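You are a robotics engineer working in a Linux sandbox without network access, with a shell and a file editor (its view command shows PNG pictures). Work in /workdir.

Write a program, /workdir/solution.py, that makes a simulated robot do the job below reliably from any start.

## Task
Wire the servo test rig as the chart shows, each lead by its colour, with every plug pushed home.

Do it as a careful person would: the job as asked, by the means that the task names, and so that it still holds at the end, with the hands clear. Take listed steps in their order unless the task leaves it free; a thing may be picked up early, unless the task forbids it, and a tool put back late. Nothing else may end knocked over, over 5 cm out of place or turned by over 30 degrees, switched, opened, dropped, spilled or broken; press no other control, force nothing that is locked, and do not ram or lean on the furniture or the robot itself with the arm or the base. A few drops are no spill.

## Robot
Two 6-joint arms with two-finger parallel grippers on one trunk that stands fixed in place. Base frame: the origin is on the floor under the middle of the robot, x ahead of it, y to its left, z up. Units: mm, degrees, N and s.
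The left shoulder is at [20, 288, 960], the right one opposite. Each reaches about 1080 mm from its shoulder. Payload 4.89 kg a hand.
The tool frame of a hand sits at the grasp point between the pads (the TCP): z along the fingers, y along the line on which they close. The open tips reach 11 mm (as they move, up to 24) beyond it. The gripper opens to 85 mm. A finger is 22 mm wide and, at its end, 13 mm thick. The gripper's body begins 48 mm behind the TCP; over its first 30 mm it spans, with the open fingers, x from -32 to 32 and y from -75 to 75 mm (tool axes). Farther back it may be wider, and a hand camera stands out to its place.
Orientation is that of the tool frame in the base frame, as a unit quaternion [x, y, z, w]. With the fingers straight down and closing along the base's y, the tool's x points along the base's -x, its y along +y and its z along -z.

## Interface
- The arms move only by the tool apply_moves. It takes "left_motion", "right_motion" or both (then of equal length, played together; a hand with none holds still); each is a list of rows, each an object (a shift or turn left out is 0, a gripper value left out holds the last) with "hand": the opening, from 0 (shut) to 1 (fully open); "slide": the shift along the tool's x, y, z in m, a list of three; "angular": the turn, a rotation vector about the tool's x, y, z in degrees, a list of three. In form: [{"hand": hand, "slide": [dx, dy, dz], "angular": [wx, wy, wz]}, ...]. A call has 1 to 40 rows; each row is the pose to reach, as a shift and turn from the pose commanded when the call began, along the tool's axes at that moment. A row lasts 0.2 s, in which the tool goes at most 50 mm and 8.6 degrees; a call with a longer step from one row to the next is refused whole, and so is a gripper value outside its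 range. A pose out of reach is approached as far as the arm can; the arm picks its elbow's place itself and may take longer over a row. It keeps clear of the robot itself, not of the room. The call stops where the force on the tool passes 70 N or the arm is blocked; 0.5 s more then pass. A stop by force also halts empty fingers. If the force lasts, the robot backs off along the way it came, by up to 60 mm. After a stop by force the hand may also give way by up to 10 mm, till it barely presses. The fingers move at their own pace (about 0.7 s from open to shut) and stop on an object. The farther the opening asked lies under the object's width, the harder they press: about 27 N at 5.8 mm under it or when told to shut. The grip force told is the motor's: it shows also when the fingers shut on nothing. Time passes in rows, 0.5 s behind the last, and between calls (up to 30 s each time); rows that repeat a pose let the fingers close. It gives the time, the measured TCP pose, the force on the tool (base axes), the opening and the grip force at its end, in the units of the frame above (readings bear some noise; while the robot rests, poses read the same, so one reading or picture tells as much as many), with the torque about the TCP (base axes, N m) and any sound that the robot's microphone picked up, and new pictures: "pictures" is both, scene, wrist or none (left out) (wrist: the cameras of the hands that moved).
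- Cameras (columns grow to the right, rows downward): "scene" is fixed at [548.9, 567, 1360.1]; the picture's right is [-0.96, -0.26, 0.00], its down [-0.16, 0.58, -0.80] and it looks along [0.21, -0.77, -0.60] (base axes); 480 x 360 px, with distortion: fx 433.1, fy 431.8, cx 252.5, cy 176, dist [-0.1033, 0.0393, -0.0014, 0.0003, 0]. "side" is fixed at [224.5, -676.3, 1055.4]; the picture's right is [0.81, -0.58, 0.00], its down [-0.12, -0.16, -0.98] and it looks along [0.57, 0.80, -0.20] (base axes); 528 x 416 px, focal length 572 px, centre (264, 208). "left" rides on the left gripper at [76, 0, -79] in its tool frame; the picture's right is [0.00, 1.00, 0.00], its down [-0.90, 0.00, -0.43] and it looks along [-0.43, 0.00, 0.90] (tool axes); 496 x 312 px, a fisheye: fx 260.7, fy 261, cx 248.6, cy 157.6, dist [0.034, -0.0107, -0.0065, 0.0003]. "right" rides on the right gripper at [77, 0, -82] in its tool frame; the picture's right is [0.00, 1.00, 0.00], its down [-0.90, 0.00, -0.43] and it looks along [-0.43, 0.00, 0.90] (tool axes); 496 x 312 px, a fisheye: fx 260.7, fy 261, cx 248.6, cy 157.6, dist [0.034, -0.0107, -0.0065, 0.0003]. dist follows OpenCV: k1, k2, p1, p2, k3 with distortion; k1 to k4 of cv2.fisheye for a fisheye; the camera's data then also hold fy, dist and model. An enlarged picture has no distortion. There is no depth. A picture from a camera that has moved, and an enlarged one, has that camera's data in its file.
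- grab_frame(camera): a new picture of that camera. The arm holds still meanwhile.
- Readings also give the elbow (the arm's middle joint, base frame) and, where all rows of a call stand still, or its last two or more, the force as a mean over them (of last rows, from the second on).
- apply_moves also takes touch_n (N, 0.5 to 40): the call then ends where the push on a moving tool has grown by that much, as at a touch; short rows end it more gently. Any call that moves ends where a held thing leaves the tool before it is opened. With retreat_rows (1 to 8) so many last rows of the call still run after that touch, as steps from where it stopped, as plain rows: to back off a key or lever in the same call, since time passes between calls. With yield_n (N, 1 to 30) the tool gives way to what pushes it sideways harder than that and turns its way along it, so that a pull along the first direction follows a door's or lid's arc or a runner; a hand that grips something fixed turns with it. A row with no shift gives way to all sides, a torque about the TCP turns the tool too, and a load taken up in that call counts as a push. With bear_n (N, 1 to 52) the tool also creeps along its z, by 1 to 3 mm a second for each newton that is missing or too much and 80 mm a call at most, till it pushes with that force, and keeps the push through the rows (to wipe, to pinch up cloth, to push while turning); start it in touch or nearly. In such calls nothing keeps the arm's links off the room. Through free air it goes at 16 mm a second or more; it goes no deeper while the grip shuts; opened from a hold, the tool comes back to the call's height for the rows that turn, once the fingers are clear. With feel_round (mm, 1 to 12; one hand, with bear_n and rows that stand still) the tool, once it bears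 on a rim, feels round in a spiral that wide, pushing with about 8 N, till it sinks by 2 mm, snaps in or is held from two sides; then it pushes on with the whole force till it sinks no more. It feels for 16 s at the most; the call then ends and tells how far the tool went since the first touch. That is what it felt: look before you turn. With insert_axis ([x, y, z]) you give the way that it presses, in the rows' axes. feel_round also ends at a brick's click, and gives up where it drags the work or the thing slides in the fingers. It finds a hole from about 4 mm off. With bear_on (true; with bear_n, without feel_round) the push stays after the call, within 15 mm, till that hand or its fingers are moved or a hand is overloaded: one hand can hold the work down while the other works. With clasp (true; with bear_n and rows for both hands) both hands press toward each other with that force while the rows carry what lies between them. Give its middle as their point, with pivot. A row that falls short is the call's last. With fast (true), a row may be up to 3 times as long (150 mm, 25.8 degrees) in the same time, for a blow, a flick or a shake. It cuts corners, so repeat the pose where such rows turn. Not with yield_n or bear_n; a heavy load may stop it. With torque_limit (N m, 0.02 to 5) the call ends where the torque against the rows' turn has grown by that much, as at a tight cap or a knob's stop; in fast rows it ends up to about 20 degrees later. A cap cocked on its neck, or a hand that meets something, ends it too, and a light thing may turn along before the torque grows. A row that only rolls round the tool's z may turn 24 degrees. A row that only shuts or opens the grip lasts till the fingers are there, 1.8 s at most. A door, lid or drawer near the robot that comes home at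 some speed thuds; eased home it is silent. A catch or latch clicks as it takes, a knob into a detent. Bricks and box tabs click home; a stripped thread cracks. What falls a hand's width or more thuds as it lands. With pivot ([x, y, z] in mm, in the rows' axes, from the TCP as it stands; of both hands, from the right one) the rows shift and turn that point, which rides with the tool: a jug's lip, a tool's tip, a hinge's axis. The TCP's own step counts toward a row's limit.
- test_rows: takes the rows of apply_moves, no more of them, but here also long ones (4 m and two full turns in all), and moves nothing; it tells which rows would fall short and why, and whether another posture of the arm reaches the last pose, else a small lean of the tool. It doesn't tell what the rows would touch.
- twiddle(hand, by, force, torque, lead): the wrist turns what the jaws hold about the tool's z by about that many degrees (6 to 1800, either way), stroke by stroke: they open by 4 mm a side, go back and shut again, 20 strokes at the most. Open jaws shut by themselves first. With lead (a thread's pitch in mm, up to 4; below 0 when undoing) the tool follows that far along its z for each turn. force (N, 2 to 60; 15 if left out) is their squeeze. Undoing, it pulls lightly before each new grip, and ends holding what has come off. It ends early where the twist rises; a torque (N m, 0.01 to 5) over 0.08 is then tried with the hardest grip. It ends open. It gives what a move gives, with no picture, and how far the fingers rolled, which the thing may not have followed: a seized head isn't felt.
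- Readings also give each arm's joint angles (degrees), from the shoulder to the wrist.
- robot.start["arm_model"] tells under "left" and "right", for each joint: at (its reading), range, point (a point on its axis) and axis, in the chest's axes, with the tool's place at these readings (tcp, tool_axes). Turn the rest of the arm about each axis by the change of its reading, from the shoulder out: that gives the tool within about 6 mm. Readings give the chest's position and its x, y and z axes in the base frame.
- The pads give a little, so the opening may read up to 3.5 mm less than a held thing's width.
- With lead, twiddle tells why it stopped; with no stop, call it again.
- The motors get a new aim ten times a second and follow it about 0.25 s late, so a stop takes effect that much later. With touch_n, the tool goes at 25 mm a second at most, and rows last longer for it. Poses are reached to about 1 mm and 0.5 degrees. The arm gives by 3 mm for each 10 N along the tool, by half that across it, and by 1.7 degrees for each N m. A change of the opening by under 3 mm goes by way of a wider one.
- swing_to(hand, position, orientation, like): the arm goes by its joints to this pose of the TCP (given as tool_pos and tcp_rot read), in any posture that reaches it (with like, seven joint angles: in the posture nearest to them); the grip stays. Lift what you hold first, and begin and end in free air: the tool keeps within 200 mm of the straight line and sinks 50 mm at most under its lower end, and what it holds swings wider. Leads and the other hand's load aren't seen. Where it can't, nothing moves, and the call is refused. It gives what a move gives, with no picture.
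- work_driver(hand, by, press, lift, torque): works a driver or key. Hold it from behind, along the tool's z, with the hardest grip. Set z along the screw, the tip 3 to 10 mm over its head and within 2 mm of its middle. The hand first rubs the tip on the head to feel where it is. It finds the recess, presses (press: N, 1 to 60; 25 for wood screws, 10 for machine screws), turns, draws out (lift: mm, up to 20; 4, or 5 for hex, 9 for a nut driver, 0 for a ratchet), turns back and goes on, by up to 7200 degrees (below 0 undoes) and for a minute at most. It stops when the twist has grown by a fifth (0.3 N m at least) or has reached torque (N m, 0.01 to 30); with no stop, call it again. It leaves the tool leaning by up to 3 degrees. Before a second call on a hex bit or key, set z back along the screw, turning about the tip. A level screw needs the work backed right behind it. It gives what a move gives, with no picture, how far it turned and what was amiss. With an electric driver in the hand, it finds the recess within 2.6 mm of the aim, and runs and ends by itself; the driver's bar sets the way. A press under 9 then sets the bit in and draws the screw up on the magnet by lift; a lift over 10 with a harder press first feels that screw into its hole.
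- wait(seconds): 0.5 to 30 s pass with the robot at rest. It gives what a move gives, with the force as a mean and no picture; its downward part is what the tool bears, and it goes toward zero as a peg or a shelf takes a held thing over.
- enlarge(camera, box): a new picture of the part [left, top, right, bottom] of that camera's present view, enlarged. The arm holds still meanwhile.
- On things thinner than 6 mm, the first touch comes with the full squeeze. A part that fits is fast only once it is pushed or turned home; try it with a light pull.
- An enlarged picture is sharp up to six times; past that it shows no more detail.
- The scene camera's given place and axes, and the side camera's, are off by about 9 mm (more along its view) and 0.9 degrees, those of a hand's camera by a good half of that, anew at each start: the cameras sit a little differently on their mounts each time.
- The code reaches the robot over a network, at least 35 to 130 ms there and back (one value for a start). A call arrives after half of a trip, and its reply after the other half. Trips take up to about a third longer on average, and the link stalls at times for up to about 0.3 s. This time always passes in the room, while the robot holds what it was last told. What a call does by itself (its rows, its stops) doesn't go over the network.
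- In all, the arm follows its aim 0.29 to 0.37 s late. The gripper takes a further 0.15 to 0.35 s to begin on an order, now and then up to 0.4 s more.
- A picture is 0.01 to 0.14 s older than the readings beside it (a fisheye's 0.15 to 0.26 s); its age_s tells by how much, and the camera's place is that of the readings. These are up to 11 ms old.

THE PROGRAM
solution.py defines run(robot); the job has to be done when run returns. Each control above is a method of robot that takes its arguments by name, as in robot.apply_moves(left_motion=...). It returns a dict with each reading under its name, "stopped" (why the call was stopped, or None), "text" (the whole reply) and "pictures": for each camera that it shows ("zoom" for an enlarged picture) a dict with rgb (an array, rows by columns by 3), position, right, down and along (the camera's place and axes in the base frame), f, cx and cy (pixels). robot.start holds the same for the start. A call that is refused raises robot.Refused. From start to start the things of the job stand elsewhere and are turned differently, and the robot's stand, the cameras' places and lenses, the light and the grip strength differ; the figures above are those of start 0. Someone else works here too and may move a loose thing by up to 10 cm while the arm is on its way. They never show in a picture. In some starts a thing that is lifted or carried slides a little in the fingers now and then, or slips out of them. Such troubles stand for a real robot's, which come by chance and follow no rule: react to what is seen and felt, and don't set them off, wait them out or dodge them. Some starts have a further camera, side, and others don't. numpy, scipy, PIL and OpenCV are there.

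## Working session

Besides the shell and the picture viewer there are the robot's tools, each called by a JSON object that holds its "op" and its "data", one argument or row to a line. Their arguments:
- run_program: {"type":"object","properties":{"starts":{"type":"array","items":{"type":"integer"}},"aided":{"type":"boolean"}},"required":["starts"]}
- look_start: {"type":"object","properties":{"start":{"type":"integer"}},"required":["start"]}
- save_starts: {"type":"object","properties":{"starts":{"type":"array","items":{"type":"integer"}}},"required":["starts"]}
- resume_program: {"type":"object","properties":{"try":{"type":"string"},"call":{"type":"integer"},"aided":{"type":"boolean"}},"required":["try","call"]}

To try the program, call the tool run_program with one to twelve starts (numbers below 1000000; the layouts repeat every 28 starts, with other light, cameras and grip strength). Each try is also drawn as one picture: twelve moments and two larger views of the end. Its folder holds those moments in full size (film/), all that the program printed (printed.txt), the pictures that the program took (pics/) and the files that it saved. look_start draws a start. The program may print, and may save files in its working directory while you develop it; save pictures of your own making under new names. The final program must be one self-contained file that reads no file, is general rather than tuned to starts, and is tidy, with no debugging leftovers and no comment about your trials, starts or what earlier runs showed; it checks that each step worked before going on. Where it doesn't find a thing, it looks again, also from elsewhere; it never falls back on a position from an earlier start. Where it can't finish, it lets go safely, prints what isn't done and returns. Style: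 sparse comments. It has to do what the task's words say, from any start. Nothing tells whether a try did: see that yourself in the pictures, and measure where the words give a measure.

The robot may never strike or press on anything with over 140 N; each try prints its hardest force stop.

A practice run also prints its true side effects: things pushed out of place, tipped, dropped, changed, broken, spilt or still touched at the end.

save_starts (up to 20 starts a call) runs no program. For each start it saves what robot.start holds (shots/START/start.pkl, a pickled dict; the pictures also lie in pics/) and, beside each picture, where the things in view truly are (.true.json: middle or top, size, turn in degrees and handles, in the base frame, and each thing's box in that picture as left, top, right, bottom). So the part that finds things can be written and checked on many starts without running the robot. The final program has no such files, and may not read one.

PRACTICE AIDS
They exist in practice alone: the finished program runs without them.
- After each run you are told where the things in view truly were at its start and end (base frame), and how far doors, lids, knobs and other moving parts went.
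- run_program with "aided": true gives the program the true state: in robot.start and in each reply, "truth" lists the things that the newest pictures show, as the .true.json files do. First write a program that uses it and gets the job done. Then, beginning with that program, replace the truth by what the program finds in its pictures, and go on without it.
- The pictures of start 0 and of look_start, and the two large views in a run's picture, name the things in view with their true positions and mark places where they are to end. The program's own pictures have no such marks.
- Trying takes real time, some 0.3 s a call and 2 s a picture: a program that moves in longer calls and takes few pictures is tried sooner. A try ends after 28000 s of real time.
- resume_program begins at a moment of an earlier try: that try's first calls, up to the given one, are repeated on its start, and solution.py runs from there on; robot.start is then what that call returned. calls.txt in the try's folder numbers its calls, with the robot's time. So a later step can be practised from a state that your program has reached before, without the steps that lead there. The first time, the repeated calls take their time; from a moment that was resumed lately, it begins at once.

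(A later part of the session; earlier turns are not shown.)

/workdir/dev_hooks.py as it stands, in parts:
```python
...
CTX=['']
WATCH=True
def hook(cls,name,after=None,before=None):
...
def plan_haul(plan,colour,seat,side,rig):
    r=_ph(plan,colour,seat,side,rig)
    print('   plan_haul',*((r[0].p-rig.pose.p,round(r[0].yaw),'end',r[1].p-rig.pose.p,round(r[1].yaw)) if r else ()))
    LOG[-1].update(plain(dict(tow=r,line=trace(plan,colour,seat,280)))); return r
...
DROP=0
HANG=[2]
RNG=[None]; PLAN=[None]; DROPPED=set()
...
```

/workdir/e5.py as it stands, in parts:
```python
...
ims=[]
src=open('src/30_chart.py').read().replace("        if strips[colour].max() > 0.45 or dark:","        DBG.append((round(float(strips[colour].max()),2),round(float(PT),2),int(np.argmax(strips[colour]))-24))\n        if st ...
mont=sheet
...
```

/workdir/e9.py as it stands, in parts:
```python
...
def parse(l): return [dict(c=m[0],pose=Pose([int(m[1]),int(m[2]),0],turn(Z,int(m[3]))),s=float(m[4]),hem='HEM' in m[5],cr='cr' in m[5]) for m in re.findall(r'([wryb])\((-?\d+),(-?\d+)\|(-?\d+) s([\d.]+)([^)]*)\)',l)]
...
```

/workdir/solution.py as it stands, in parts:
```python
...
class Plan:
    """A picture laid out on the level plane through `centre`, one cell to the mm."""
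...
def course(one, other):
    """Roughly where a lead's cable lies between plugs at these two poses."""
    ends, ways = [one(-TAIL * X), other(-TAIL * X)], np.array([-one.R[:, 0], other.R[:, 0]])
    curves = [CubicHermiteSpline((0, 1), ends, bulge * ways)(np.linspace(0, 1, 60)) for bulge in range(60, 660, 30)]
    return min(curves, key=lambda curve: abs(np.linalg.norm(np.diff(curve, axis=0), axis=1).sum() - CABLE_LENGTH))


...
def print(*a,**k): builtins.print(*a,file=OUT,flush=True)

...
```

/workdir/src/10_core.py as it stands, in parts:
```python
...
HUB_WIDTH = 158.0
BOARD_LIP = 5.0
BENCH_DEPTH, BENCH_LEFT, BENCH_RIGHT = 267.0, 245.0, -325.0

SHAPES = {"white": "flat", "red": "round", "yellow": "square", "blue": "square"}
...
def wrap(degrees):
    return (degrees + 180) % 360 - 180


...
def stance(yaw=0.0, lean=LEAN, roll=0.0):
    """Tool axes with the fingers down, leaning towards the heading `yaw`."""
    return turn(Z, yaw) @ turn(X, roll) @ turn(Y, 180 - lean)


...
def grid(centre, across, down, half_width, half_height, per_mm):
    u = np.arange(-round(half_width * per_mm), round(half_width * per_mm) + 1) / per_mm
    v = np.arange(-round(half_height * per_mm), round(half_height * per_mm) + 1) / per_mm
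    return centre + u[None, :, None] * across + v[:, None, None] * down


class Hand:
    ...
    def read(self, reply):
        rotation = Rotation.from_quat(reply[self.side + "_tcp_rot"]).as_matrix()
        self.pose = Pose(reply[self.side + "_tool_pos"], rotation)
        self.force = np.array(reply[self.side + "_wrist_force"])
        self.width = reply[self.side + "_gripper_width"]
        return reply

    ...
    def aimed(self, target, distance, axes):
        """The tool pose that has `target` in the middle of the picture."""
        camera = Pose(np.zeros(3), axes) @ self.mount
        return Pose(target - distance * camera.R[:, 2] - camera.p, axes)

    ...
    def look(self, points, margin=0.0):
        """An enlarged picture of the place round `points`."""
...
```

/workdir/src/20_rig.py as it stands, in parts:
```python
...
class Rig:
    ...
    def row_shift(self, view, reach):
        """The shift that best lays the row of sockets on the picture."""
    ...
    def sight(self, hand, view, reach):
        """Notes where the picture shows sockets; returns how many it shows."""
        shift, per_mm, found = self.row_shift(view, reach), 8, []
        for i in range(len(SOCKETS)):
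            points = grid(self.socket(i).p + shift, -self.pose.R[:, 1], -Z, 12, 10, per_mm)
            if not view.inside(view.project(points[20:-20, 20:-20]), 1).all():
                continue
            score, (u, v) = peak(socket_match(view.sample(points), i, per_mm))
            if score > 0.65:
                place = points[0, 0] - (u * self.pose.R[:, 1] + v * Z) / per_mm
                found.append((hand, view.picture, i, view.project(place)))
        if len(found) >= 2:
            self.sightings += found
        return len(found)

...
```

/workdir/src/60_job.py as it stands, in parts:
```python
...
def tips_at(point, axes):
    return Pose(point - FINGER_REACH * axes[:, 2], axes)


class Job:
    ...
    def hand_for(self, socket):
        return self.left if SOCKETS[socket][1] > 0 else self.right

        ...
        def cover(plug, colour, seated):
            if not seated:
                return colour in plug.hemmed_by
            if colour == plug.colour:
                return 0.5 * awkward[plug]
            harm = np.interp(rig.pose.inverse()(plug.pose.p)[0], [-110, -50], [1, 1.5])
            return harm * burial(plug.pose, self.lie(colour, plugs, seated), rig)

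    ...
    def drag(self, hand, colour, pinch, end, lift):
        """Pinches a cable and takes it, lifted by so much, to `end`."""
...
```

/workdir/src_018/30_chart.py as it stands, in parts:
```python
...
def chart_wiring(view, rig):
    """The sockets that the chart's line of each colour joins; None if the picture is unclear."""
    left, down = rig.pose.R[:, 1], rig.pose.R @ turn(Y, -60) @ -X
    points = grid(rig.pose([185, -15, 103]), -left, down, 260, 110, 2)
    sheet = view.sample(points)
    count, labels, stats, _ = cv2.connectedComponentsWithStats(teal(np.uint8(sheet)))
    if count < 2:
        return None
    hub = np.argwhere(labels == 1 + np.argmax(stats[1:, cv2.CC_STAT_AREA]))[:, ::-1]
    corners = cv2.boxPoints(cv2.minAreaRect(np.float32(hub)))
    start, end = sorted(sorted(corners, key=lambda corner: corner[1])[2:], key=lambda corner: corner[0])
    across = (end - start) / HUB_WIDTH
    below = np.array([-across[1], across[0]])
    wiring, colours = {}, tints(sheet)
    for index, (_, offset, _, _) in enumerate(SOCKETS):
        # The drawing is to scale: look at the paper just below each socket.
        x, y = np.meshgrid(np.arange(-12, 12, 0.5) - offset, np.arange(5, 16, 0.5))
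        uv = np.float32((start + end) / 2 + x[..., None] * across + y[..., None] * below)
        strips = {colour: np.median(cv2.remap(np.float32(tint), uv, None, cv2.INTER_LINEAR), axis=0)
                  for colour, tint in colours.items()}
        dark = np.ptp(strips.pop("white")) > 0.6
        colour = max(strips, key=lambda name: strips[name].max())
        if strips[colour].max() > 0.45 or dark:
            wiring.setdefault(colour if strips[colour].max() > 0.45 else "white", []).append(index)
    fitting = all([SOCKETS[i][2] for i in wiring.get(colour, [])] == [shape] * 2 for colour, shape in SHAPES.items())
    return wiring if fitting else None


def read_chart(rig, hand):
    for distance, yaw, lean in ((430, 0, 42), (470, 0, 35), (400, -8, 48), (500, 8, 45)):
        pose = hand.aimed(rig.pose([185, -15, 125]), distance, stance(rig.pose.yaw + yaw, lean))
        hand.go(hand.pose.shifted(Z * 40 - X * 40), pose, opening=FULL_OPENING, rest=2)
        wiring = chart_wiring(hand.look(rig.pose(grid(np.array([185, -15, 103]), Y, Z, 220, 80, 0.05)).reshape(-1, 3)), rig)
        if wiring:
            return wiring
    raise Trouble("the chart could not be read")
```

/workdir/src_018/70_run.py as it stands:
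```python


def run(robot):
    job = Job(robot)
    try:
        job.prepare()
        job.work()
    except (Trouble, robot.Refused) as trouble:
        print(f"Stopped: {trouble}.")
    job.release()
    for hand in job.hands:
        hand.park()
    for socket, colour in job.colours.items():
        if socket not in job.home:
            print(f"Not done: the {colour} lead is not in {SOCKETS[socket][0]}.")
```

```bash
cd /workdir && cat src/40_plugs.py src/50_tangle.py
```

```text
# ---------------------------------------------------------------- plugs in pictures
# A plug's frame: origin amid its body, x towards the nose, z up when it lies flat.

def tail_radius(x):
    return np.interp(x, [-23, -22.5, -FRONT], [2.0, 2.75, 3.75])


def on_plug(points, margin=0.0, nose=0.0):
    """Whether points in a plug's frame lie in its body, its nose or the start of its cable."""
    x, y, z = np.moveaxis(points, -1, 0)
    body = np.linalg.norm(np.maximum(abs(points) - BODY / 2 + ROUNDING, 0), axis=-1) < ROUNDING + margin
    tail = (x < 0) & (x > -34) & (np.hypot(y, z) < tail_radius(x) + margin)
    return body | tail | (x > 0) & (x < FRONT + nose + margin) & (abs(y) < 6 + margin) & (abs(z) < 4 + margin)


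def outline(eye):
    """Points on a plug's silhouette and their outward normals; all in the plug's frame."""
    core, points, normals = BODY / 2 - ROUNDING, [], []
    for along in range(3):
        i, j = (along + 1) % 3, (along + 2) % 3
        for a, b in ((1, 1), (1, -1), (-1, 1), (-1, -1)):
            corner = a * core[i] * AXES[i] + b * core[j] * AXES[j]
            if (a * (eye - corner)[i] > 0) != (b * (eye - corner)[j] > 0):
                normal = unit(np.cross(AXES[along], eye - corner))
                normal *= np.sign(normal @ corner)
                for t in np.arange(-core[along], core[along] + 0.1):
                    points.append(corner + ROUNDING * normal + t * AXES[along])
                    normals.append(normal)
    for normal in np.outer((1, -1), unit(np.cross(X, eye))):
        for x in np.arange(-21.5, -FRONT):
            points.append(x * X + tail_radius(x) * normal)
            normals.append(normal)
    points, normals = np.array(points), np.array(normals)
    rays = (points + 0.8 * normals)[:, None] + np.arange(-30, 30)[:, None] * unit(eye - points)[:, None]
    free = ~on_plug(rays).any(axis=1)
    return points[free], normals[free]


def edges(view, colour, pose, reach, flanks):
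    """Silhouette points, where the picture has its edges near them, the normals and the edges' strength."""
    points, normals = outline(pose.inverse()(view.pose.p))
    keep = flanks | (abs(points[:, 1]) < 7.2)
    points, normals = points[keep], normals[keep]
    offsets = np.arange(-reach - 2, reach + 2.01, 0.1)
    profiles = view.sample(pose(points[:, None] + offsets[:, None] * normals[:, None]), colour)
    blur = max(0.25, 0.7 * np.linalg.norm(view.pose.p - pose.p) / view.picture["f"])
    fall = -gaussian_filter1d(profiles, blur / 0.1, axis=1, order=1) * 25 * blur
    best = np.argmax(np.tanh(fall) * np.exp(-0.5 * (offsets / reach) ** 2) * (abs(offsets) <= reach), axis=1)
    each = np.arange(len(best))
    for _ in range(5):
        near = np.clip(best[:, None] + [-1, 0, 1], 0, len(offsets) - 1)
        best = near[each, np.take_along_axis(fall, near, 1).argmax(axis=1)]
    seen = pose(points + (offsets[best, None] + EDGE_BIAS) * normals)
    return points, seen, normals @ pose.R.T, np.clip(fall[each, best] / 0.35, 0, 1)


def fit_plug(views, colour, guess, spread, reaches=(4, 2.5, 1.5, 1), flanks=True):
    """Lays a plug's silhouette on the pictures, letting it stray from `guess` by about `spread`.

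    Returns its pose and the share of the silhouette that the pictures bear out."""
    change = np.zeros(6)
    for reach in reaches:
        found = [edges(view, colour, guess.nudged(change), reach, flanks) for view in views]
        points, seen, normals, strength = (np.concatenate(part) for part in zip(*found))

        def gaps(six):
            return np.sum((guess.nudged(six)(points) - seen) * normals, axis=1)

        def misfit(six):
            scaled = gaps(six) / (0.25 * reach)
            return np.concatenate([0.6 * strength * np.sign(scaled) * np.sqrt(np.log1p(scaled ** 2)), six / spread])

        change = least_squares(misfit, change, x_scale=spread, max_nfev=15).x
    return guess.nudged(change), np.mean(strength * (abs(gaps(change)) < 0.6))


def best_fit(views, colour, guesses, *settings):
    return max((fit_plug(views, colour, guess, *settings) for guess in guesses), key=lambda fit: fit[1])


def disc(diameter):
    return cv2.getStructuringElement(cv2.MORPH_ELLIPSE, (diameter, diameter))


def grown(mask, by):
    return cv2.dilate(np.uint8(mask), disc(2 * by + 1)) > 0


def filtered(image, kernel):
    return cv2.filter2D(np.float32(image), -1, np.float32(kernel), borderType=cv2.BORDER_REPLICATE)


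@cache
def plug_templates():
    """For every tenth degree of heading: the weights of a body with its tail, and of a ring round them."""
    cores, rings = [], []
    for yaw in range(0, 360, 10):
        local = grid(np.zeros(3), Y, X, 32, 32, 1).reshape(-1, 3) @ turn(Z, yaw)
        body = on_plug(local) & (local[:, 0] > -FRONT)
        tail = on_plug(local) & (local[:, 0] < -16)
        ring = on_plug(local, 7) & ~on_plug(local, 3.5) & (local[:, 0] > -30)
        cores.append(0.8 * body / body.sum() + 0.2 * tail / tail.sum())
        rings.append(ring / ring.sum())
    return np.float32(cores).T, np.float32(rings).T


class Plan:
    """A picture laid out on the level plane through `centre`, one cell to the mm."""

    def __init__(self, view, centre, half_length, half_width):
        self.view = view
        self.points = grid(centre, Y, X, half_width, half_length, 1)
        self.seen = view.inside(view.project(self.points), 1)
        self.shares = {colour: np.clip((view.sample(self.points, colour) - low) / 0.25, 0, 1) * self.seen
                       for colour, low in (("red", 0.35), ("yellow", 0.42), ("blue", 0.48))}
        self.cables = {colour: share > 0.6 for colour, share in self.shares.items()}
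        plain = ~grown(sum(self.shares.values()) > 0.3, 1) & self.seen
        light = view.sample(self.points, "white")
        around = cv2.blur(light * plain, (25, 25)) / (cv2.blur(np.float32(plain), (25, 25)) + 1e-3)
        light = np.where(plain, light, around)
        ground = cv2.morphologyEx(cv2.morphologyEx(light, cv2.MORPH_CLOSE, disc(3)), cv2.MORPH_OPEN, disc(23))
        self.shares["white"] = np.clip((light - ground - 0.15) / 0.35, 0, 1) * plain
        self.cables["white"] = (self.ridges(light) > 0.22) & (self.shares["white"] > 0.3)

    @staticmethod
    def ridges(light):
        """By how much a streak as wide as a cable is brighter than both its sides."""
        heights = []
        for yaw in range(0, 180, 15):
            x, y, _ = np.moveaxis(grid(np.zeros(3), Y, X, 10, 10, 1) @ turn(Z, yaw), -1, 0)
            bands = [np.exp(-(y - side) ** 2 / 1.5) * (abs(x) < 6) for side in (0, -4.5, 4.5)]
            middle, one, other = (filtered(light, band / band.sum()) for band in bands)
            heights.append(middle - np.maximum(one, other))
        return np.max(heights, axis=0)

    def at(self, image, points):
        """The values of a map at points in space; nothing outside it."""
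        cell = np.round(np.asarray(points) - self.points[0, 0])[..., :2].astype(int)
        inside = np.all((cell >= 0) & (cell < image.shape), axis=-1)
        return image[cell[..., 0] * inside, cell[..., 1] * inside] * inside

    def under(self, point):
        """Where a point in space appears on the plane."""
        ray = point - self.view.pose.p
        return point + ray * (self.points[0, 0, 2] - point[2]) / ray[2]

    def crossing(self, colour):
        """The cells that show a coloured lead other than this one."""
        return np.any([mask for name, mask in self.cables.items() if name not in (colour, "white")], axis=0)

    def silhouette(self, pose, margin, nose=0.0):
        """The cells on which a plug at `pose` appears."""
        mask = np.zeros(self.seen.shape, bool)
        rays = self.points - self.view.pose.p
        rays /= rays[..., 2:]
        middles = self.points + rays * (pose.p[2] - self.points[..., 2:])
        near = np.linalg.norm(middles - pose.p, axis=-1) < 45
        for height in np.linspace(-6, 6, 5):
            mask[near] |= on_plug(pose.inverse()(middles[near] + height * rays[near]), margin, nose)
        return mask

    def plugs(self, colour, most):
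        """The poses that look most like a plug's, with their scores; a cable may lie across."""
        share, found = self.shares[colour].copy(), []
        others = np.any([mask for name, mask in self.cables.items() if name != colour], axis=0)
        thick = grown(cv2.morphologyEx(np.uint8(others), cv2.MORPH_OPEN, disc(9)), 2)
        hidden = grown(others, 1) & ~thick
        cores, rings = plug_templates()
        for _ in range(most):
            likely = filtered(share, disc(17) / disc(17).sum())[::2, ::2]
            cells = 2 * np.column_stack(np.unravel_index(np.argsort(-likely, axis=None), likely.shape))
            v, u = cells[:min(1200, np.count_nonzero(likely > 0.3))].T
            if not len(v):
                break
            own, shown = (sliding_window_view(np.pad(np.float32(image), 32), (65, 65))[v, u].reshape(len(v), -1)
                          for image in (share, np.maximum(share, 0.55 * hidden)))
            scores = shown @ cores - 0.9 * own @ rings
            i, k = np.unravel_index(np.argmax(scores), scores.shape)
            if scores[i, k] < 0.4:
                break
            found.append((scores[i, k], Pose(self.points[v[i], u[i]], turn(Z, 10 * k))))
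            share[self.silhouette(found[-1][1], 1.5)] = 0
        return found


# ---------------------------------------------------------------- room round a loose plug

def patch(pose, back, ahead, aside):
    """Points on a rectangle in the frame of `pose`."""
    middle = np.array([(back + ahead) / 2, 0, 0])
    return pose(grid(middle, Y, X, aside, (ahead - back) / 2, 0.5).reshape(-1, 3))


def level(pose):
    return Pose(pose.p, turn(Z, pose.yaw))


class Plug:
    """A loose plug and what lies round it on `plan`."""

    def __init__(self, colour, pose, plan, score):
        self.colour, self.pose, self.plan, self.score = colour, pose, plan, score
        self.nose = NOSES[SHAPES[colour]]
        self.socket = None

    def weigh_room(self, plugs):
        plan, pose = self.plan, level(self.pose)
        own = plan.silhouette(self.pose, 2.5, self.nose)
        cables = {colour: mask & ~own if colour in (self.colour, "white") else mask
                  for colour, mask in plan.cables.items()}
        if self.colour != "white":
            # A white cable across the plug shows as a gap in its colour.
            body = plan.silhouette(self.pose, -1.5) & (np.linalg.norm(plan.points - pose.p, axis=-1) < 12)
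            cables["white"] |= body & (plan.shares[self.colour] < 0.3) & ~grown(plan.crossing(self.colour), 2)
        self.hemmed_by = {colour for colour in cables if plan.at(cables[colour], patch(pose, -16, 10, 11)).sum() > 2}
        self.bodies = np.zeros_like(own)
        for other in plugs:
            if np.linalg.norm((other.pose.p - pose.p)[:2]) > 9:
                body = plan.silhouette(other.pose, 0, other.nose) & ~own
                self.bodies |= body
                if plan.at(body, patch(pose, -16, 9, 26)).any():
                    self.hemmed_by.add(other.colour)
        self.clutter = np.any([self.bodies, *cables.values()], axis=0)
        self.crowded = plan.at(self.clutter, patch(pose, -20, 12, 30)).sum() > 2
        self.nose_caught = plan.at(self.clutter, patch(pose, 10, FRONT + self.nose + 3, 11)).sum() > 2


# ---------------------------------------------------------------- cables

def course(one, other):
    """Roughly where a lead's cable lies between plugs at these two poses."""
    ends, ways = [one(-TAIL * X), other(-TAIL * X)], np.array([-one.R[:, 0], other.R[:, 0]])
    curves = [CubicHermiteSpline((0, 1), ends, bulge * ways)(np.linspace(0, 1, 60)) for bulge in range(60, 660, 30)]
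    return min(curves, key=lambda curve: abs(np.linalg.norm(np.diff(curve, axis=0), axis=1).sum() - CABLE_LENGTH))


def burial(plug, cable, rig):
    """How likely a cable along these points is to keep the fingers from a plug at the pose `plug`."""
    x, y, _ = level(plug).inverse()(cable).T
    # Near the sockets a cable hangs high, and the fingers cannot stay above it.
    aside = np.interp(rig.pose.inverse()(cable)[:, 0], [-100, -55], [11, 24])
    gap = np.hypot(np.maximum(abs(x + 3) - 13, 0), np.maximum(abs(y) - aside, 0)).min()
    return np.interp(gap, [0, 10, 30], [0.8, 0.2, 0])


def trace(plan, colour, plug, length):
    """Points along the cable that leaves a plug at the pose `plug`."""
    share = plan.shares[colour] * plan.cables[colour]
    poses, unseen = [Pose(plan.under(plug(-TAIL * X)), level(plug).R)], 0
    while len(poses) * STRIDE < length and unseen < 6:
        def likeness(bend):
            return plan.at(share, (poses[-1] @ swivel(bend))(grid(-9 * X, Y, X, 1, 7, 1))).mean() - abs(bend) / 300

        step = poses[-1] @ swivel(0.6 * max(range(-20, 21, 2), key=likeness)) @ shift(-STRIDE)
        weights = plan.at(share, step(grid(np.zeros(3), Y, X, 4, 1, 1))).sum(axis=0)
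        unseen = 0 if weights.sum() > 4 else unseen + 1
        poses.append(step @ shift(0, weights @ np.arange(-4, 5) / (weights.sum() + 1)))
    return np.array([pose.p for pose in poses[:len(poses) - unseen]])


def beside(line, plan, colour, clutter):
    """The part of `clutter` that is not the traced cable itself."""
    apart = np.linalg.norm(plan.points[..., None, :2] - line[:, :2], axis=-1).min(axis=-1) > 5
    return clutter & apart | plan.crossing(colour)


def pinches(line, plan, clutter, rig):
    """Where the fingers have room on a traced cable: how far along it, and the pose, x to its start."""
    for count in range(1, len(line) - 2, 2):
        stretch = line[max(0, count - 3):count + 4]
        pose = Pose(line[count], turn(Z, heading(stretch[0] - stretch[-1])))
        bow = pose.inverse()(stretch)[:, 1]
        pose = pose @ shift(0, (bow.min() + bow.max()) / 2)
        if (np.ptp(bow) < 5 and plan.at(clutter, patch(pose, -14, 14, 22)).sum() <= 1
                and rig.clear_of(patch(pose, -12, 12, 22)) and rig.on_bench(pose.p, 14)):
            yield count * STRIDE, pose


def landing_cost(plan, clutter, rig, plug, pinch):
    """How ill it would suit to leave a plug at the pose `plug`, with the fingers at `pinch`."""
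    fingers = patch(pinch, -12, 12, 22)
    if not (rig.clear_of(fingers) and rig.on_bench(pinch.p, 12) and rig.on_bench(plug.p, 30)):
        return np.inf
    return (0.6 * plan.at(clutter, patch(plug, -22, 26, 16)).sum()
            + 0.1 * plan.at(clutter, patch(plug, -22, 14, 32)).sum() + 0.3 * plan.at(clutter, fingers).sum()
            + 30 * (not rig.easy(plug, 10)) + 6 * (not rig.on_bench(pinch.p, 45)))


def cheapest(options, limit=np.inf):
    """The best of some (cost, choice) pairs; None if all cost too much."""
    cost, choice = min(options, key=lambda option: option[0], default=(np.inf, None))
    return choice if cost < limit else None


def towed(plug, start, end):
    """The poses that a plug goes through as its cable is drawn from `start` to `end`."""
    length, poses = np.linalg.norm((plug.p - start)[:2]), [plug]
    for point in np.linspace(start, end, 7)[1:]:
        tow = unit((poses[-1].p - point) * (1, 1, 0))
        poses.append(Pose(point + length * tow, turn(Z, heading(tow))))
    return poses


def plan_tow(plug, rig):
    """Where to pinch a plug's cable and where to draw it, so that the plug comes to lie free."""
    plan, options = plug.plan, []
    line = trace(plan, plug.colour, plug.pose, 130)
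    clutter = beside(line, plan, plug.colour, plug.clutter)
    for (along, pinch), bearing, distance in product(pinches(line, plan, clutter, rig), range(-100, 101, 20),
                                                     (20, 35, 50, 70, 90)):
        end = (pinch @ swivel(bearing))(-distance * X)
        path = towed(level(plug.pose), pinch.p, end)
        end = Pose(end, path[-1].R)
        swept = np.concatenate([patch(pose, -12, 12, 8) for pose in path[1:]])
        cost = (landing_cost(plan, clutter, rig, path[-1], end)
                + 0.04 * plan.at(clutter, swept).sum() + 0.5 * plan.at(plug.bodies, swept).sum()
                + distance / 20 + along / 10 + abs(bearing) / 40 + abs(path[-1].yaw) / 20)
        options.append((cost, (pinch, end)))
    return cheapest(options)


def plan_aside(plug, coming, rig):
    """A shift that takes a plug clear of the cable `coming`, and of all that lies about."""
    plan, start, options = plug.plan, level(plug.pose), []
    clutter = beside(trace(plan, plug.colour, start, 130), plan, plug.colour, plug.clutter)
    for by in grid(-28 * X, Y, X, 48, 40, 1 / 8).reshape(-1, 3):
        end, risk = start.shifted(by), burial(start.shifted(by), coming, rig)
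        if risk < 0.2:
            passed = plan.at(clutter, patch(start.shifted(by / 2), -12, 12, 22)).sum()
            cost = landing_cost(plan, clutter, rig, end, end) + 0.2 * passed + 40 * risk + np.linalg.norm(by) / 5
            options.append((cost, by))
    return cheapest(options, 28)


def plan_haul(plan, colour, seat, side, rig):
    """For a lead whose one plug is at `seat` and whose other is out of sight: where to pinch
    its cable and where to lay it, in a wide bend and rather to `side`, so that the plug shows."""
    line = trace(plan, colour, seat, CABLE_LENGTH - 10)
    clutter = beside(line, plan, colour, np.any(list(plan.cables.values()), axis=0))
    options = []
    for (along, pinch), straight, bend in product(pinches(line, plan, clutter, rig), (0.2, 0.35, 0.5, 0.65),
                                                  (-105, -80, -60, 60, 80, 105)):
        radius = along * (1 - straight) / np.radians(bend)
        end = seat @ shift(-TAIL - along * straight, radius) @ swivel(-bend) @ shift(0, -radius)
        plug = end @ shift(along - CABLE_LENGTH - TAIL) @ swivel(180)
        cost = landing_cost(plan, clutter, rig, plug, end) + 10 * (bend * side < 0) + 300 / abs(radius) - along / 4
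        options.append((cost, (pinch, end)))
    return cheapest(options)
```

```bash
cd /workdir && cat src/60_job.py src/70_run.py
```

```text
# ---------------------------------------------------------------- the job

def tips_at(point, axes):
    return Pose(point - FINGER_REACH * axes[:, 2], axes)


class Job:
    def __init__(self, robot):
        self.robot = robot
        self.hands = self.left, self.right = Hand(robot, "left"), Hand(robot, "right")
        self.rig, self.colours, self.home = None, {}, set()
        self.tries, self.failures, self.doubts, self.shifts, self.hauls = (Counter() for _ in range(5))
        self.phantoms, self.fruitless, self.freed = [], 0, None

    def take(self, hand):
        """Gives the bench to one hand."""
        for other in self.hands:
            if other is not hand:
                other.park()
        return hand

    def hand_for(self, socket):
        return self.left if SOCKETS[socket][1] > 0 else self.right

    def fly(self, hand, pose, opening):
        """To a pose above the leads, by way of a safe height."""
        height = self.rig.bench + 125
        above = pose.shifted(Z * max(0, height - pose.p[2]))
        self.take(hand).go(hand.rise(height), above, pose, opening=opening, rest=2)

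    def prepare(self):
        for hand in self.hands:
            hand.mount_error = np.zeros(6)
            hand.go(hand.rise(960))
        self.rig = find_rig(self.hands)
        calibrate(self.rig, self.take(self.right), self.hands)
        calibrate(self.rig, self.take(self.left), self.hands)
        wiring = read_chart(self.rig, self.left)
        self.colours = {socket: colour for colour, sockets in wiring.items() for socket in sockets}

    # ------------------------------------------------------------ finding plugs

    def spot(self, plan, colour, most):
        plugs = []
        for likeness, pose in plan.plugs(colour, most):
            pose, fit = fit_plug([plan.view], colour, pose, (4, 4, 1, 4, 4, 10.0))
            if likeness * fit > 0.33 and self.rig.pose.inverse()(pose.p)[0] < -13:
                plugs.append(Plug(colour, pose, plan, likeness * fit))
        return plugs

    def survey(self, parts, offset):
        """The loose plugs on the bench."""
        rig, found = self.rig, []
        wanted = {colour for socket, colour in self.colours.items() if socket not in self.home}
        for hand in sorted(self.hands, key=lambda hand: -hand.pose.p[0]):
            low, high = (-75, BENCH_LEFT) if hand is self.left else (BENCH_RIGHT, 20)
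            half = np.array([BENCH_DEPTH, high - low]) / 2 / parts
            length, width = half + (25 if parts > 1 else -3)
            for row, column in product(range(1, 2 * parts, 2), repeat=2):
                middle = rig.pose([-row * half[0], low + column * half[1], BODY[2] / 2 - SOCKET_HEIGHT])
                pose = self.overhead(hand, middle + np.multiply(offset, (1, hand.sign, 1)))
                if pose:
                    self.fly(hand, pose, FULL_OPENING)
                    view = hand.look([middle + (a * length, b * width, 0) for a, b in product((-1, 1), repeat=2)])
                    plan = Plan(view, middle, length, width)
                    found += [plug for colour in wanted for plug in self.spot(plan, colour, 3)]
        plugs = []
        for plug in sorted(found, key=lambda plug: -plug.score):
            same = [other.pose.p for other in plugs if other.colour == plug.colour]
            taken = same + [place for colour, place in self.phantoms if colour == plug.colour]
            if len(same) < 2 and all(np.linalg.norm(place - plug.pose.p) > 13 for place in taken):
                plugs.append(plug)
        for plug in plugs:
            plug.weigh_room(plugs)
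        return plugs

    def assign(self, plugs):
        """Gives the plugs their sockets, left to left, and drops those that are one too many."""
        for colour in SHAPES:
            free = sorted(s for s in self.colours if self.colours[s] == colour and s not in self.home)
            ends = [plug for plug in plugs if plug.colour == colour][:len(free)]
            if len(ends) == 2:
                ahead = ends[0].pose.R[:, 0] + ends[1].pose.R[:, 0] + 0.5 * X
                ends.sort(key=lambda plug: np.cross(plug.pose.p, ahead)[2])
            elif ends:
                free.sort(key=lambda socket: np.linalg.norm(self.rig.socket(socket).p - ends[0].pose.p))
            for plug, socket in zip(ends, free):
                plug.socket = socket
        return [plug for plug in plugs if plug.socket is not None]

    def mate(self, socket):
        return next(other for other, colour in self.colours.items() if other != socket and colour == self.colours[socket])

    def lie(self, colour, plugs, seated):
        """Where a lead's cable will lie once the plugs for the sockets `seated` are in."""
        loose = {plug.socket: plug.pose for plug in plugs if plug.socket not in seated}
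        return course(*[loose.get(s) or self.rig.seat(s) for s in self.colours if self.colours[s] == colour])

    def choose(self, plugs):
        """The plug to begin with, so that as few as possible have to be freed from under a cable."""
        rig, loose = self.rig, {plug.socket: plug for plug in plugs}
        awkward = {plug: not rig.easy(plug.pose) for plug in plugs}

        @cache
        def cover(plug, colour, seated):
            if not seated:
                return colour in plug.hemmed_by
            if colour == plug.colour:
                return 0.5 * awkward[plug]
            harm = np.interp(rig.pose.inverse()(plug.pose.p)[0], [-110, -50], [1, 1.5])
            return harm * burial(plug.pose, self.lie(colour, plugs, seated), rig)

        def cost(plug, seated):
            mate, home = self.mate(plug.socket), self.home | seated | {plug.socket}
            stuck = max(cover(plug, colour, frozenset(s for s in seated if self.colours[s] == colour))
                        for colour in SHAPES)
            half_done = 0.08 * sum(self.mate(socket) not in home for socket in home)
            if mate in home or mate not in loose:
                return stuck + half_done
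            # A lead with both ends loose is easier to draw out; its first end should pull away from the other.
            apart = np.sign(mate - plug.socket) * (rig.seat(plug.socket).p[1] - loose[mate].pose.p[1])
            return 0.7 * max(stuck, awkward[plug]) + half_done + 0.0015 * max(0, 120 - apart)

        @cache
        def rest(seated):
            return min((cost(plug, seated) + rest(seated | {plug.socket})
                        for plug in plugs if plug.socket not in seated), default=0)

        def total(plug):
            doubt = 0.25 * self.failures[plug.socket] + 0.1 * max(0, self.tries[plug.socket] - 2)
            doubt += 2 * max(0, 0.55 - plug.score) + 0.15 * bool(plug.hemmed_by or awkward[plug])
            doubt -= 0.3 * (plug.socket == self.freed)
            return doubt + cost(plug, frozenset()) + rest(frozenset([plug.socket]))

        return min(plugs, key=total)

    def overhead(self, hand, point):
        """The pose nearest to `point` from which the hand can look down; None if it reaches none."""
        poses = (Pose(point - back * X, stance(0, lean)) for back, lean in ((0, 0), (20, 5), (45, 12), (75, 20)))
        return next((pose for pose in poses if hand.reaches(pose)), None)

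    def examine(self, hand, plug, plugs):
        """The same plug, seen from near by and above."""
        middle = np.append((plug.pose.p - 25 * X - 25 * plug.pose.R[:, 0])[:2], self.rig.bench + BODY[2] / 2)
        for offset in ((0, 0, 150), (-25, 25, 150), (20, -25, 140)):
            pose = self.overhead(hand, plug.pose.p + offset)
            if pose is None:
                continue
            self.fly(hand, pose, FULL_OPENING)
            view = hand.look([middle + (a, b, 0) for a in (-85, 85) for b in (-95, 95)])
            for near in self.spot(Plan(view, middle, 110, 120), plug.colour, 2):
                if near.score > 0.42 and np.linalg.norm(near.pose.p - plug.pose.p) < 14:
                    near.socket, self.fruitless = plug.socket, 0
                    near.weigh_room([other for other in plugs if other is not plug])
                    return near
        self.phantoms.append((plug.colour, plug.pose.p))
        raise Trouble(f"no {plug.colour} plug is where one was seen")

    # ------------------------------------------------------------ handling plugs

    def drag(self, hand, colour, pinch, end, lift):
        """Pinches a cable and takes it, lifted by so much, to `end`."""
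        yaw = wrap(2 * pinch.yaw) / 2 if abs(pinch.yaw) > 105 else pinch.yaw
        yaws = yaw, np.clip(yaw + wrap(end.yaw - pinch.yaw), -110, 110)
        down, drawn = (tips_at(np.append(pose.p[:2], self.rig.bench + 0.3), stance(yaw, 0))
                       for pose, yaw in zip((pinch, end), yaws))
        if not hand.reaches(down, drawn):
            hand = self.right if hand is self.left else self.left
        self.fly(hand, down.shifted(45 * Z), 15)
        hand.settle(down.shifted(18 * Z), 0.8)
        hand.move(down, step=2, touch_n=4, rest=1)
        if hand.pose.p[2] > down.p[2] + 3:
            raise Trouble(f"something lies on the {colour} cable")
        hand.move(opening=0, rest=2)
        if not 0.8 < hand.width < 9:
            raise Trouble(f"the {colour} cable was missed")
        hand.move(hand.pose.shifted(5 * Z), step=3)
        raised = hand.pose.shifted((lift - 5) * (Z + 0.4 * X))
        hand.move(raised, drawn.shifted(lift * Z), step=3, touch_n=3, rest=1)
        hand.move(hand.pose.shifted(Z * (drawn.p[2] + 2 - hand.pose.p[2])), step=2, touch_n=3)
        # A bent cable would fling its plug if it were let go at once.
        for opening in (6, 10):
            hand.move(opening=opening, rest=1)
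        self.let_go(hand, 14)

    def tow(self, hand, plug):
        """Draws a plug out into the open by its cable; False if there is no way to."""
        planned = plan_tow(plug, self.rig)
        if planned:
            self.drag(hand, plug.colour, *planned, 5)
        return bool(planned)

    def haul(self, socket):
        """Brings the lost plug for a socket into sight by the cable from its other end; False if it cannot."""
        seat, hand = self.rig.seat(self.mate(socket)), self.hand_for(socket)
        middle = seat([FRONT - BENCH_DEPTH / 2, 0, BODY[2] / 2 - SOCKET_HEIGHT])
        pose = self.overhead(hand, middle + (-20, 0, 230))
        if pose is None:
            return False
        self.fly(hand, pose, FULL_OPENING)
        view = hand.look([middle + (a, b, 0) for a in (-135, 135) for b in (-190, 190)])
        planned = plan_haul(Plan(view, middle, 135, 190), self.colours[socket], seat, self.mate(socket) - socket, self.rig)
        if planned:
            self.drag(hand, self.colours[socket], *planned, 80)
        return bool(planned)

    def let_go(self, hand, opening):
        hand.move(opening=opening, rest=2)
        hand.move(hand.pose.shifted(65 * Z), step=12, rest=1)

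    def grip_pose(self, pose, clearance):
        """The tool pose that holds a plug by its flanks, the tips that far above the bench."""
        pitch = np.degrees(np.arcsin(pose.R[2, 0]))
        axes = stance(pose.yaw, LEAN + pitch)
        tips = pose([-3.5, 0, -1.7])
        tips[2] = max(tips[2], self.rig.bench + clearance + abs(axes[2, 0]) * FINGER_WIDTH / 2)
        return tips_at(tips, axes)

    def locate(self, hand, plug):
        """A plug's exact pose, from a second and closer picture."""
        views = [plug.plan.view, hand.look(plug.pose.p, 36)]
        sight = plug.pose.p - views[0].pose.p

        def raised_by(height):
            rise = self.rig.bench + BODY[2] / 2 + height - plug.pose.p[2]
            return level(plug.pose).shifted(sight * rise / sight[2])

        sliding, free, reaches = (3, 3, 0.01, 0.01, 0.01, 3), (3, 3, 3, 8, 8, 5), (2.5, 1.5, 1)
        flat, flat_fit = best_fit(views, plug.colour, [raised_by(0) @ shift(x) for x in (0, -3, 3)], sliding, reaches)
        raised, fit = best_fit(views, plug.colour, map(raised_by, (3, 7, 12)), free, reaches)
        margin = 0 if abs(raised.R[2, 0]) > 0.155 else 0.22
        if fit > max(flat_fit + margin, 0.7) and raised.p[2] > flat.p[2] + 1.5:
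            return raised
        if flat_fit < 0.55:
            raise Trouble(f"the {plug.colour} plug is not clearly seen")
        return level(fit_plug(views[1:], plug.colour, flat, sliding, (2, 1))[0])

    def pick(self, hand, plug):
        """Takes a plug; returns its pose in the tool frame."""
        clearance, opening = (4.8, 22) if plug.crowded else (1.8, 26)
        self.fly(hand, self.grip_pose(plug.pose, clearance).shifted(70 * Z), opening)
        pose = self.locate(hand, plug)
        grip = self.grip_pose(pose, clearance)
        hand.go(grip.shifted(18 * Z), step=15)
        hand.settle(grip.shifted(18 * Z))
        hand.move(grip, step=3, touch_n=5, rest=1)
        if hand.pose.p[2] > grip.p[2] + 2:
            raise Trouble(f"the fingers met something beside the {plug.colour} plug")
        hand.move(opening=0, rest=2)
        if not 15.0 < hand.width < 16.55:
            raise Trouble(f"the {plug.colour} plug is not held by its flanks")
        return Pose(hand.pose.inverse()(pose.p) * (1, 0, 1), stance().T)

    def set_aside(self, hand, plug, by):
        self.pick(hand, plug)
        lifted = hand.pose.shifted(12 * Z)
        hand.go(lifted, step=6)
        hand.move(lifted.shifted(by), step=5, touch_n=4, rest=1)
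        hand.move(hand.pose.shifted(-12 * Z), step=3, touch_n=3, rest=1)
        self.let_go(hand, 22)

    def slip(self, hand, colour, held):
        """How far the plug is seen to be off its place in the fingers; None if it is not seen."""
        pose = hand.pose @ held
        seen, fit = best_fit([hand.look(pose.p, 26)], colour, [pose @ shift(x) for x in (0, -3.5, 3.5, -7, 7)],
                             (2, 1, 0.01, 0.5, 4, 0.5), (2, 1.2, 0.8), False)
        change = pose.inverse() @ seen
        return abs(change.p[0]) + max(0, abs(rotvec(change.R)[1]) - 4) / 2 if fit > 0.5 else None

    def carry(self, hand, plug, held):
        """Brings the held plug before its socket."""
        start, socket = hand.pose, self.rig.socket(plug.socket)
        back = start.shifted(2 * Z - (20 if plug.nose_caught else 4) * (start @ held).R[:, 0])
        lifted = back.shifted(Z * (socket.p[2] + 16 - (back @ held).p[2]))
        before = socket @ shift(-FRONT - plug.nose - 14) @ held.inverse()
        over = before.shifted(16 * Z - 8 * socket.R[:, 0])
        try:
            hand.go(back, lifted, step=8)
            hand.go(over, before, step=8, touch_n=4, rest=1)
            if hand.width < 14:
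                raise Trouble(f"the {plug.colour} plug has slipped out of the fingers")
            slip = self.slip(hand, plug.colour, held)
            if slip is None or slip > 2.5:
                # A grip that looks off time after time is tried by feel.
                self.doubts[plug.socket] += 1
                if self.doubts[plug.socket] % 3:
                    raise Trouble(f"the {plug.colour} plug does not sit right in the fingers")
            hand.settle(before.shifted(11 * socket.R[:, 0]), 0.4)
        except Trouble:
            if hand.width > 8:
                hand.move(hand.pose.shifted(Z * max(0, lifted.p[2] - hand.pose.p[2])), lifted, step=10)
                hand.move(back, step=4, touch_n=3)
            raise

    def push_home(self, hand, held, socket, nose):
        """Pushes the held plug in until it snaps; feels for the hole if it has to."""
        def at(gap):
            return self.rig.socket(socket) @ shift(-FRONT - gap) @ held.inverse()

        def gap():
            return (at(0).p - hand.pose.p) @ self.rig.pose.R[:, 0]

        reply = hand.move(at(-3.5), step=1.5, touch_n=22, rest=1)
        if "snap" in reply["text"] or gap() < 1.5:
            return True
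        hand.move(at(nose + 2), step=3)
        axis = list(hand.pose.R.T @ self.rig.pose.R[:, 0])
        reply = hand.move(bear_n=20, feel_round=4, insert_axis=axis, rest=2)
        return "snap" in reply["text"] or gap() < 1.5

    def plug_in(self, hand, plug):
        held = self.pick(hand, plug)
        self.carry(hand, plug, held)
        socket = self.rig.socket(plug.socket)
        if not self.push_home(hand, held, plug.socket, plug.nose):
            away = socket @ shift(-70, 0, 4) @ held.inverse()
            hand.move(away, step=6)
            hand.move(away.shifted(-26 * Z), step=3, touch_n=3)
            raise Trouble(f"the {plug.colour} plug did not go into {SOCKETS[plug.socket][0]}")
        self.let_go(hand, 24)
        if not self.check(plug.socket, hand):
            raise Trouble(f"the {plug.colour} plug did not stay in {SOCKETS[plug.socket][0]}")

    # ------------------------------------------------------------ plugs in their sockets

    def gap(self, hand, socket):
        """How far the plug in a socket stands off the face; None if none is seen there."""
        colour, seated = self.colours[socket], self.rig.seat(socket)
        above = self.grip_pose(seated, 0).shifted(65 * Z)
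        if np.linalg.norm(hand.pose.p - above.p) > 8:
            self.fly(hand, above, 24)
        pose, fit = best_fit([hand.look(seated.p, 34)], colour, [seated @ shift(-x) for x in (0, 3, 6, 9)],
                             (2, 1, 0.05, 1, 1, 1.5), (2, 1.2, 0.8))
        return -seated.inverse()(pose.p)[0] if fit > 0.55 else None

    def check(self, socket, hand=None):
        """Looks whether a socket's plug is home, and pushes it again if it stands out."""
        hand = hand or self.hand_for(socket)
        self.home.discard(socket)
        gap = self.gap(hand, socket)
        for allowed in (0.75, 1.2):
            if gap is None or gap < allowed:
                break
            pose = self.rig.socket(socket) @ shift(-FRONT - gap)
            grip = self.grip_pose(pose, 0)
            hand.go(grip.shifted(22 * Z), step=12, opening=24)
            hand.settle(grip.shifted(22 * Z))
            hand.go(grip, step=3, touch_n=5, rest=1)
            hand.move(opening=0, rest=2)
            hand.move(hand.pose.shifted((gap + 3.5) * pose.R[:, 0]), step=1, touch_n=18, rest=1)
            self.let_go(hand, 24)
            gap = self.gap(hand, socket)
        if gap is not None and gap < 1.5:
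            self.home.add(socket)
        return socket in self.home

    # ------------------------------------------------------------ all together

    def hand_to(self, plug):
        """The hand for a plug, and whether it can both take the plug and seat it."""
        grip, seated = self.grip_pose(plug.pose, 2), self.grip_pose(self.rig.seat(plug.socket), 0)
        for hand in sorted(self.hands, key=lambda hand: hand is not self.hand_for(plug.socket)):
            if hand.reaches(grip, grip.shifted(70 * Z), seated):
                return hand, True
        return min(self.hands, key=lambda hand: abs(plug.pose.p[1] - 300 * hand.sign)), False

    def make_room(self, plug, plugs):
        """Lays aside another plug that this one's lead would bury; False if there is none to."""
        first, last = (self.lie(plug.colour, plugs, seated) for seated in ([plug.socket], self.colours))
        for other in plugs:
            if (other.colour != plug.colour and not other.hemmed_by and self.rig.easy(other.pose)
                    and self.shifts[other.socket] < 2 and burial(other.pose, first, self.rig) > 0.45):
                self.shifts[other.socket] += 1
                hand, able = self.hand_to(other)
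                other = self.examine(hand, other, plugs)
                by = plan_aside(other, np.concatenate([first, last]), self.rig)
                if able and by is not None and not other.hemmed_by:
                    self.set_aside(hand, other, by)
                    return True
        return False

    def advance(self, plugs):
        """Seats the best of the loose plugs, or does what has to come before that."""
        plug = self.choose(plugs)
        if not plug.hemmed_by and self.make_room(plug, plugs):
            return
        socket, self.freed = plug.socket, None
        hand, able = self.hand_to(plug)
        tries, failures = self.tries[socket], self.failures[socket]
        self.tries[socket] += 1
        self.failures[socket] += 1
        plug = self.examine(hand, plug, plugs)
        possible = able and self.rig.easy(plug.pose)
        if (not possible or plug.hemmed_by and tries % 4 < 3 or failures >= 3) and self.tow(hand, plug):
            self.failures[socket], self.freed = 0, socket
        elif possible:
            self.plug_in(hand, plug)
            self.failures[socket] = 0

    def release(self):
        for hand in self.hands:
            if self.rig and hand.pose.p[2] < self.rig.bench + 100:
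                self.let_go(hand, min(max(hand.width + 7, 14), FULL_OPENING))

    def recover(self):
        """Looks for missing plugs in their sockets and at the ends of their cables."""
        self.phantoms.clear()
        for socket in sorted(set(self.colours) - self.home):
            if not self.check(socket) and self.fruitless >= 3 and self.mate(socket) in self.home:
                self.hauls[socket] += 1
                if self.hauls[socket] <= 4 and self.haul(socket):
                    self.fruitless = 0

    def step(self):
        """Looks over the bench and deals with one plug."""
        self.fruitless += 1
        plugs = self.survey(*SURVEYS[self.fruitless - 1])
        for colour in SHAPES:
            home = [socket for socket in self.home if self.colours[socket] == colour]
            if len(home) + sum(plug.colour == colour and plug.score > 0.55 for plug in plugs) > 2:
                for socket in home:
                    self.check(socket)
        plugs = self.assign(plugs)
        if plugs:
            self.advance(plugs)
        else:
            self.recover()

    def done(self):
        return len(self.home) == len(self.colours) and all([self.check(socket) for socket in sorted(self.home)])

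    def attempt(self, action):
        try:
            return action()
        except (Trouble, self.robot.Refused) as trouble:
            print(f"Setback: {trouble}.")
            self.release()

    def work(self):
        for _ in range(3):
            if not self.colours:
                self.attempt(self.prepare)
        for _ in range(MOST_ROUNDS):
            if not self.colours or self.attempt(self.done) or self.fruitless == len(SURVEYS):
                return
            self.attempt(self.step)


def run(robot):
    job = Job(robot)
    for stage in (job.work, job.release, job.left.park, job.right.park):
        try:
            stage()
        except (Trouble, robot.Refused) as trouble:
            print(f"Stopped: {trouble}.")
    if not job.colours:
        print("Not done: no lead is wired.")
    for socket, colour in job.colours.items():
        if socket not in job.home:
            print(f"Not done: the {colour} lead is not in {SOCKETS[socket][0]}.")
```

```bash
cd /workdir && cp -r src src_022 && python3 - <<'E'
import re
def sub(f,a,b):
    s=open(f).read(); assert s.count(a)==1,(f,a,s.count(a)); open(f,'w').write(s.replace(a,b))
sub('src/30_chart.py','''        wiring = chart_wiring(hand.look(rig.pose(grid(np.array([185, -15, 103]), Y, Z, 220, 80, 0.05)).reshape(-1, 3)), rig)
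''','''        view = hand.look(rig.pose(grid(CHART, Y, Z, 220, 80, 0.05)).reshape(-1, 3))
        wiring = chart_wiring(view, rig)
''')
sub('src/30_chart.py','grid(rig.pose([185, -15, 103]), -left','grid(rig.pose(CHART), -left')
sub('src/30_chart.py','hand.aimed(rig.pose([185, -15, 125]), distance','hand.aimed(rig.pose(CHART + 22 * Z), distance')
sub('src/10_core.py','''BOARD_LIP = 5.0
''','''BOARD_LIP = 5.0
CHART = np.array([185.0, -15.0, 103.0])
''')
sub('src/60_job.py','''        return next(other for other, colour in self.colours.items() if other != socket and colour == self.colours[socket])
''','''        return next(other for other in self.ends(self.colours[socket]) if other != socket)
''')
sub('src/60_job.py','''    def mate(self, socket):
''','''    def ends(self, colour):
        """The two sockets of a lead, from left to right."""
        return sorted(socket for socket in self.colours if self.colours[socket] == colour)

    def mate(self, socket):
''')
sub('src/60_job.py','''            free = sorted(s for s in self.colours if self.colours[s] == colour and s not in self.home)
            ends = [plug for plug in plugs if plug.colour == colour][:len(free)]
            if len(ends) == 2:
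                ahead = ends[0].pose.R[:, 0] + ends[1].pose.R[:, 0] + 0.5 * X
                ends.sort(key=lambda plug: np.cross(plug.pose.p, ahead)[2])
            elif ends:
                free.sort(key=lambda socket: np.linalg.norm(self.rig.socket(socket).p - ends[0].pose.p))
            for plug, socket in zip(ends, free):
''','''            free = [socket for socket in self.ends(colour) if socket not in self.home]
            loose = [plug for plug in plugs if plug.colour == colour][:len(free)]
            if len(loose) == 2:
                ahead = loose[0].pose.R[:, 0] + loose[1].pose.R[:, 0] + 0.5 * X
                loose.sort(key=lambda plug: np.cross(plug.pose.p, ahead)[2])
            elif loose:
                free.sort(key=lambda socket: np.linalg.norm(self.rig.socket(socket).p - loose[0].pose.p))
            for plug, socket in zip(loose, free):
''')
sub('src/60_job.py','''course(*[loose.get(s) or self.rig.seat(s) for s in self.colours if self.colours[s] == colour])''','''course(*[loose.get(socket) or self.rig.seat(socket) for socket in self.ends(colour)])''')
sub('src/60_job.py','''            stuck = max(cover(plug, colour, frozenset(s for s in seated if self.colours[s] == colour))
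                        for colour in SHAPES)
''','''            stuck = max(cover(plug, colour, seated.intersection(self.ends(colour))) for colour in SHAPES)
''')
sub('src/60_job.py','''            home = [socket for socket in self.home if self.colours[socket] == colour]
''','''            home = [socket for socket in self.ends(colour) if socket in self.home]
''')
sub('src/60_job.py','''        yaw = wrap(2 * pinch.yaw) / 2 if abs(pinch.yaw) > 105 else pinch.yaw
        yaws = yaw, np.clip(yaw + wrap(end.yaw - pinch.yaw), -110, 110)
        down, drawn = (tips_at(np.append(pose.p[:2], self.rig.bench + 0.3), stance(yaw, 0))
                       for pose, yaw in zip((pinch, end), yaws))
''','''        first = wrap(2 * pinch.yaw) / 2 if abs(pinch.yaw) > 105 else pinch.yaw
        last = np.clip(first + wrap(end.yaw - pinch.yaw), -110, 110)
        down, drawn = (tips_at(np.append(pose.p[:2], self.rig.bench + 0.3), stance(yaw, 0))
                       for pose, yaw in ((pinch, first), (end, last)))
''')
sub('src/60_job.py','''        seat, hand = self.rig.seat(self.mate(socket)), self.hand_for(socket)
''','''        mate, colour, hand = self.mate(socket), self.colours[socket], self.hand_for(socket)
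        seat = self.rig.seat(mate)
''')
sub('src/60_job.py','''plan_haul(Plan(view, middle, 135, 190), self.colours[socket], seat, self.mate(socket) - socket, self.rig)
        if planned:
            self.drag(hand, self.colours[socket], *planned, 80)''','''plan_haul(Plan(view, middle, 135, 190), colour, seat, mate - socket, self.rig)
        if planned:
            self.drag(hand, colour, *planned, 80)''')
sub('src/60_job.py','''key=lambda hand: -hand.pose.p[0])''','''key=lambda each: -each.pose.p[0])''')
sub('src/60_job.py','''sorted(found, key=lambda plug: -plug.score)''','''sorted(found, key=lambda each: -each.score)''')
sub('src/60_job.py','''key=lambda hand: hand is not self.hand_for(plug.socket))''','''key=lambda each: each is not self.hand_for(plug.socket))''')
sub('src/60_job.py','''key=lambda hand: abs(plug.pose.p[1] - 300 * hand.sign))''','''key=lambda each: abs(plug.pose.p[1] - 300 * each.sign))''')
sub('src/20_rig.py','''        shift, per_mm, found = self.row_shift(view, reach), 8, []''','''        offset, per_mm, found = self.row_shift(view, reach), 8, []''')
sub('src/20_rig.py','''self.socket(i).p + shift, -self''','''self.socket(i).p + offset, -self''')
s=open('src/20_rig.py').read().rstrip('\n')+'\n'; open('src/20_rig.py','w').write(s)
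E
sed -i 's/^HANG=\[2\]/HANG=[0]/; s/^WATCH=True/WATCH=False/' dev_hooks.py
cat src/*.py > solution.py; python3 -m pyflakes solution.py; python3 -m pycodestyle --max-line-length=120 solution.py 2>&1 | head; awk 'length>120{print FILENAME": "FNR": "length}' solution.py; wc solution.py; python3 -c "
import ast,re
s=open('/workdir/solution.py').read()
t=ast.parse(s)
names=[n.name for n in ast.walk(t) if isinstance(n,(ast.FunctionDef,ast.ClassDef))]+[x.id for n in t.body if isinstance(n,ast.Assign) for tt in n.targets for x in ast.walk(tt) if isinstance(x,ast.Name)]
print([n for n in set(names) if len(re.findall(r'\b'+n+r'\b',s))<2])
"; grep -n "#" solution.py
```

```text
python3.13: No module named pycodestyle
 1291  7386 61769 solution.py
['run', '__call__', '__matmul__']
16:# The rig's sockets from left to right: name, offset from the hub's middle, shape,
17:# and the face's brightness between the hole (0) and its rim (1).
48:# Ways to look over the bench: each hand's half in so many rows and columns, from this offset.
277:# ---------------------------------------------------------------- the rig
414:            # The chart shows a teal hub too, but higher up.
437:# ---------------------------------------------------------------- the chart
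454:        # The drawing is to scale: look at the paper just below each socket.
478:# ---------------------------------------------------------------- plugs in pictures
479:# A plug's frame: origin amid its body, x towards the nose, z up when it lies flat.
663:# ---------------------------------------------------------------- room round a loose plug
689:            # A white cable across the plug shows as a gap in its colour.
705:# ---------------------------------------------------------------- cables
717:    # Near the sockets a cable hangs high, and the fingers cannot stay above it.
828:# ---------------------------------------------------------------- the job
868:    # ------------------------------------------------------------ finding plugs
950:            # A lead with both ends loose is easier to draw out; its first end should pull away from the other.
989:    # ------------------------------------------------------------ handling plugs
1011:        # A bent cable would fling its plug if it were let go at once.
1115:                # A grip that looks off time after time is tried by feel.
1155:    # ------------------------------------------------------------ plugs in their sockets
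1188:    # ------------------------------------------------------------ all together
python3.13: No module named pyflakes
```

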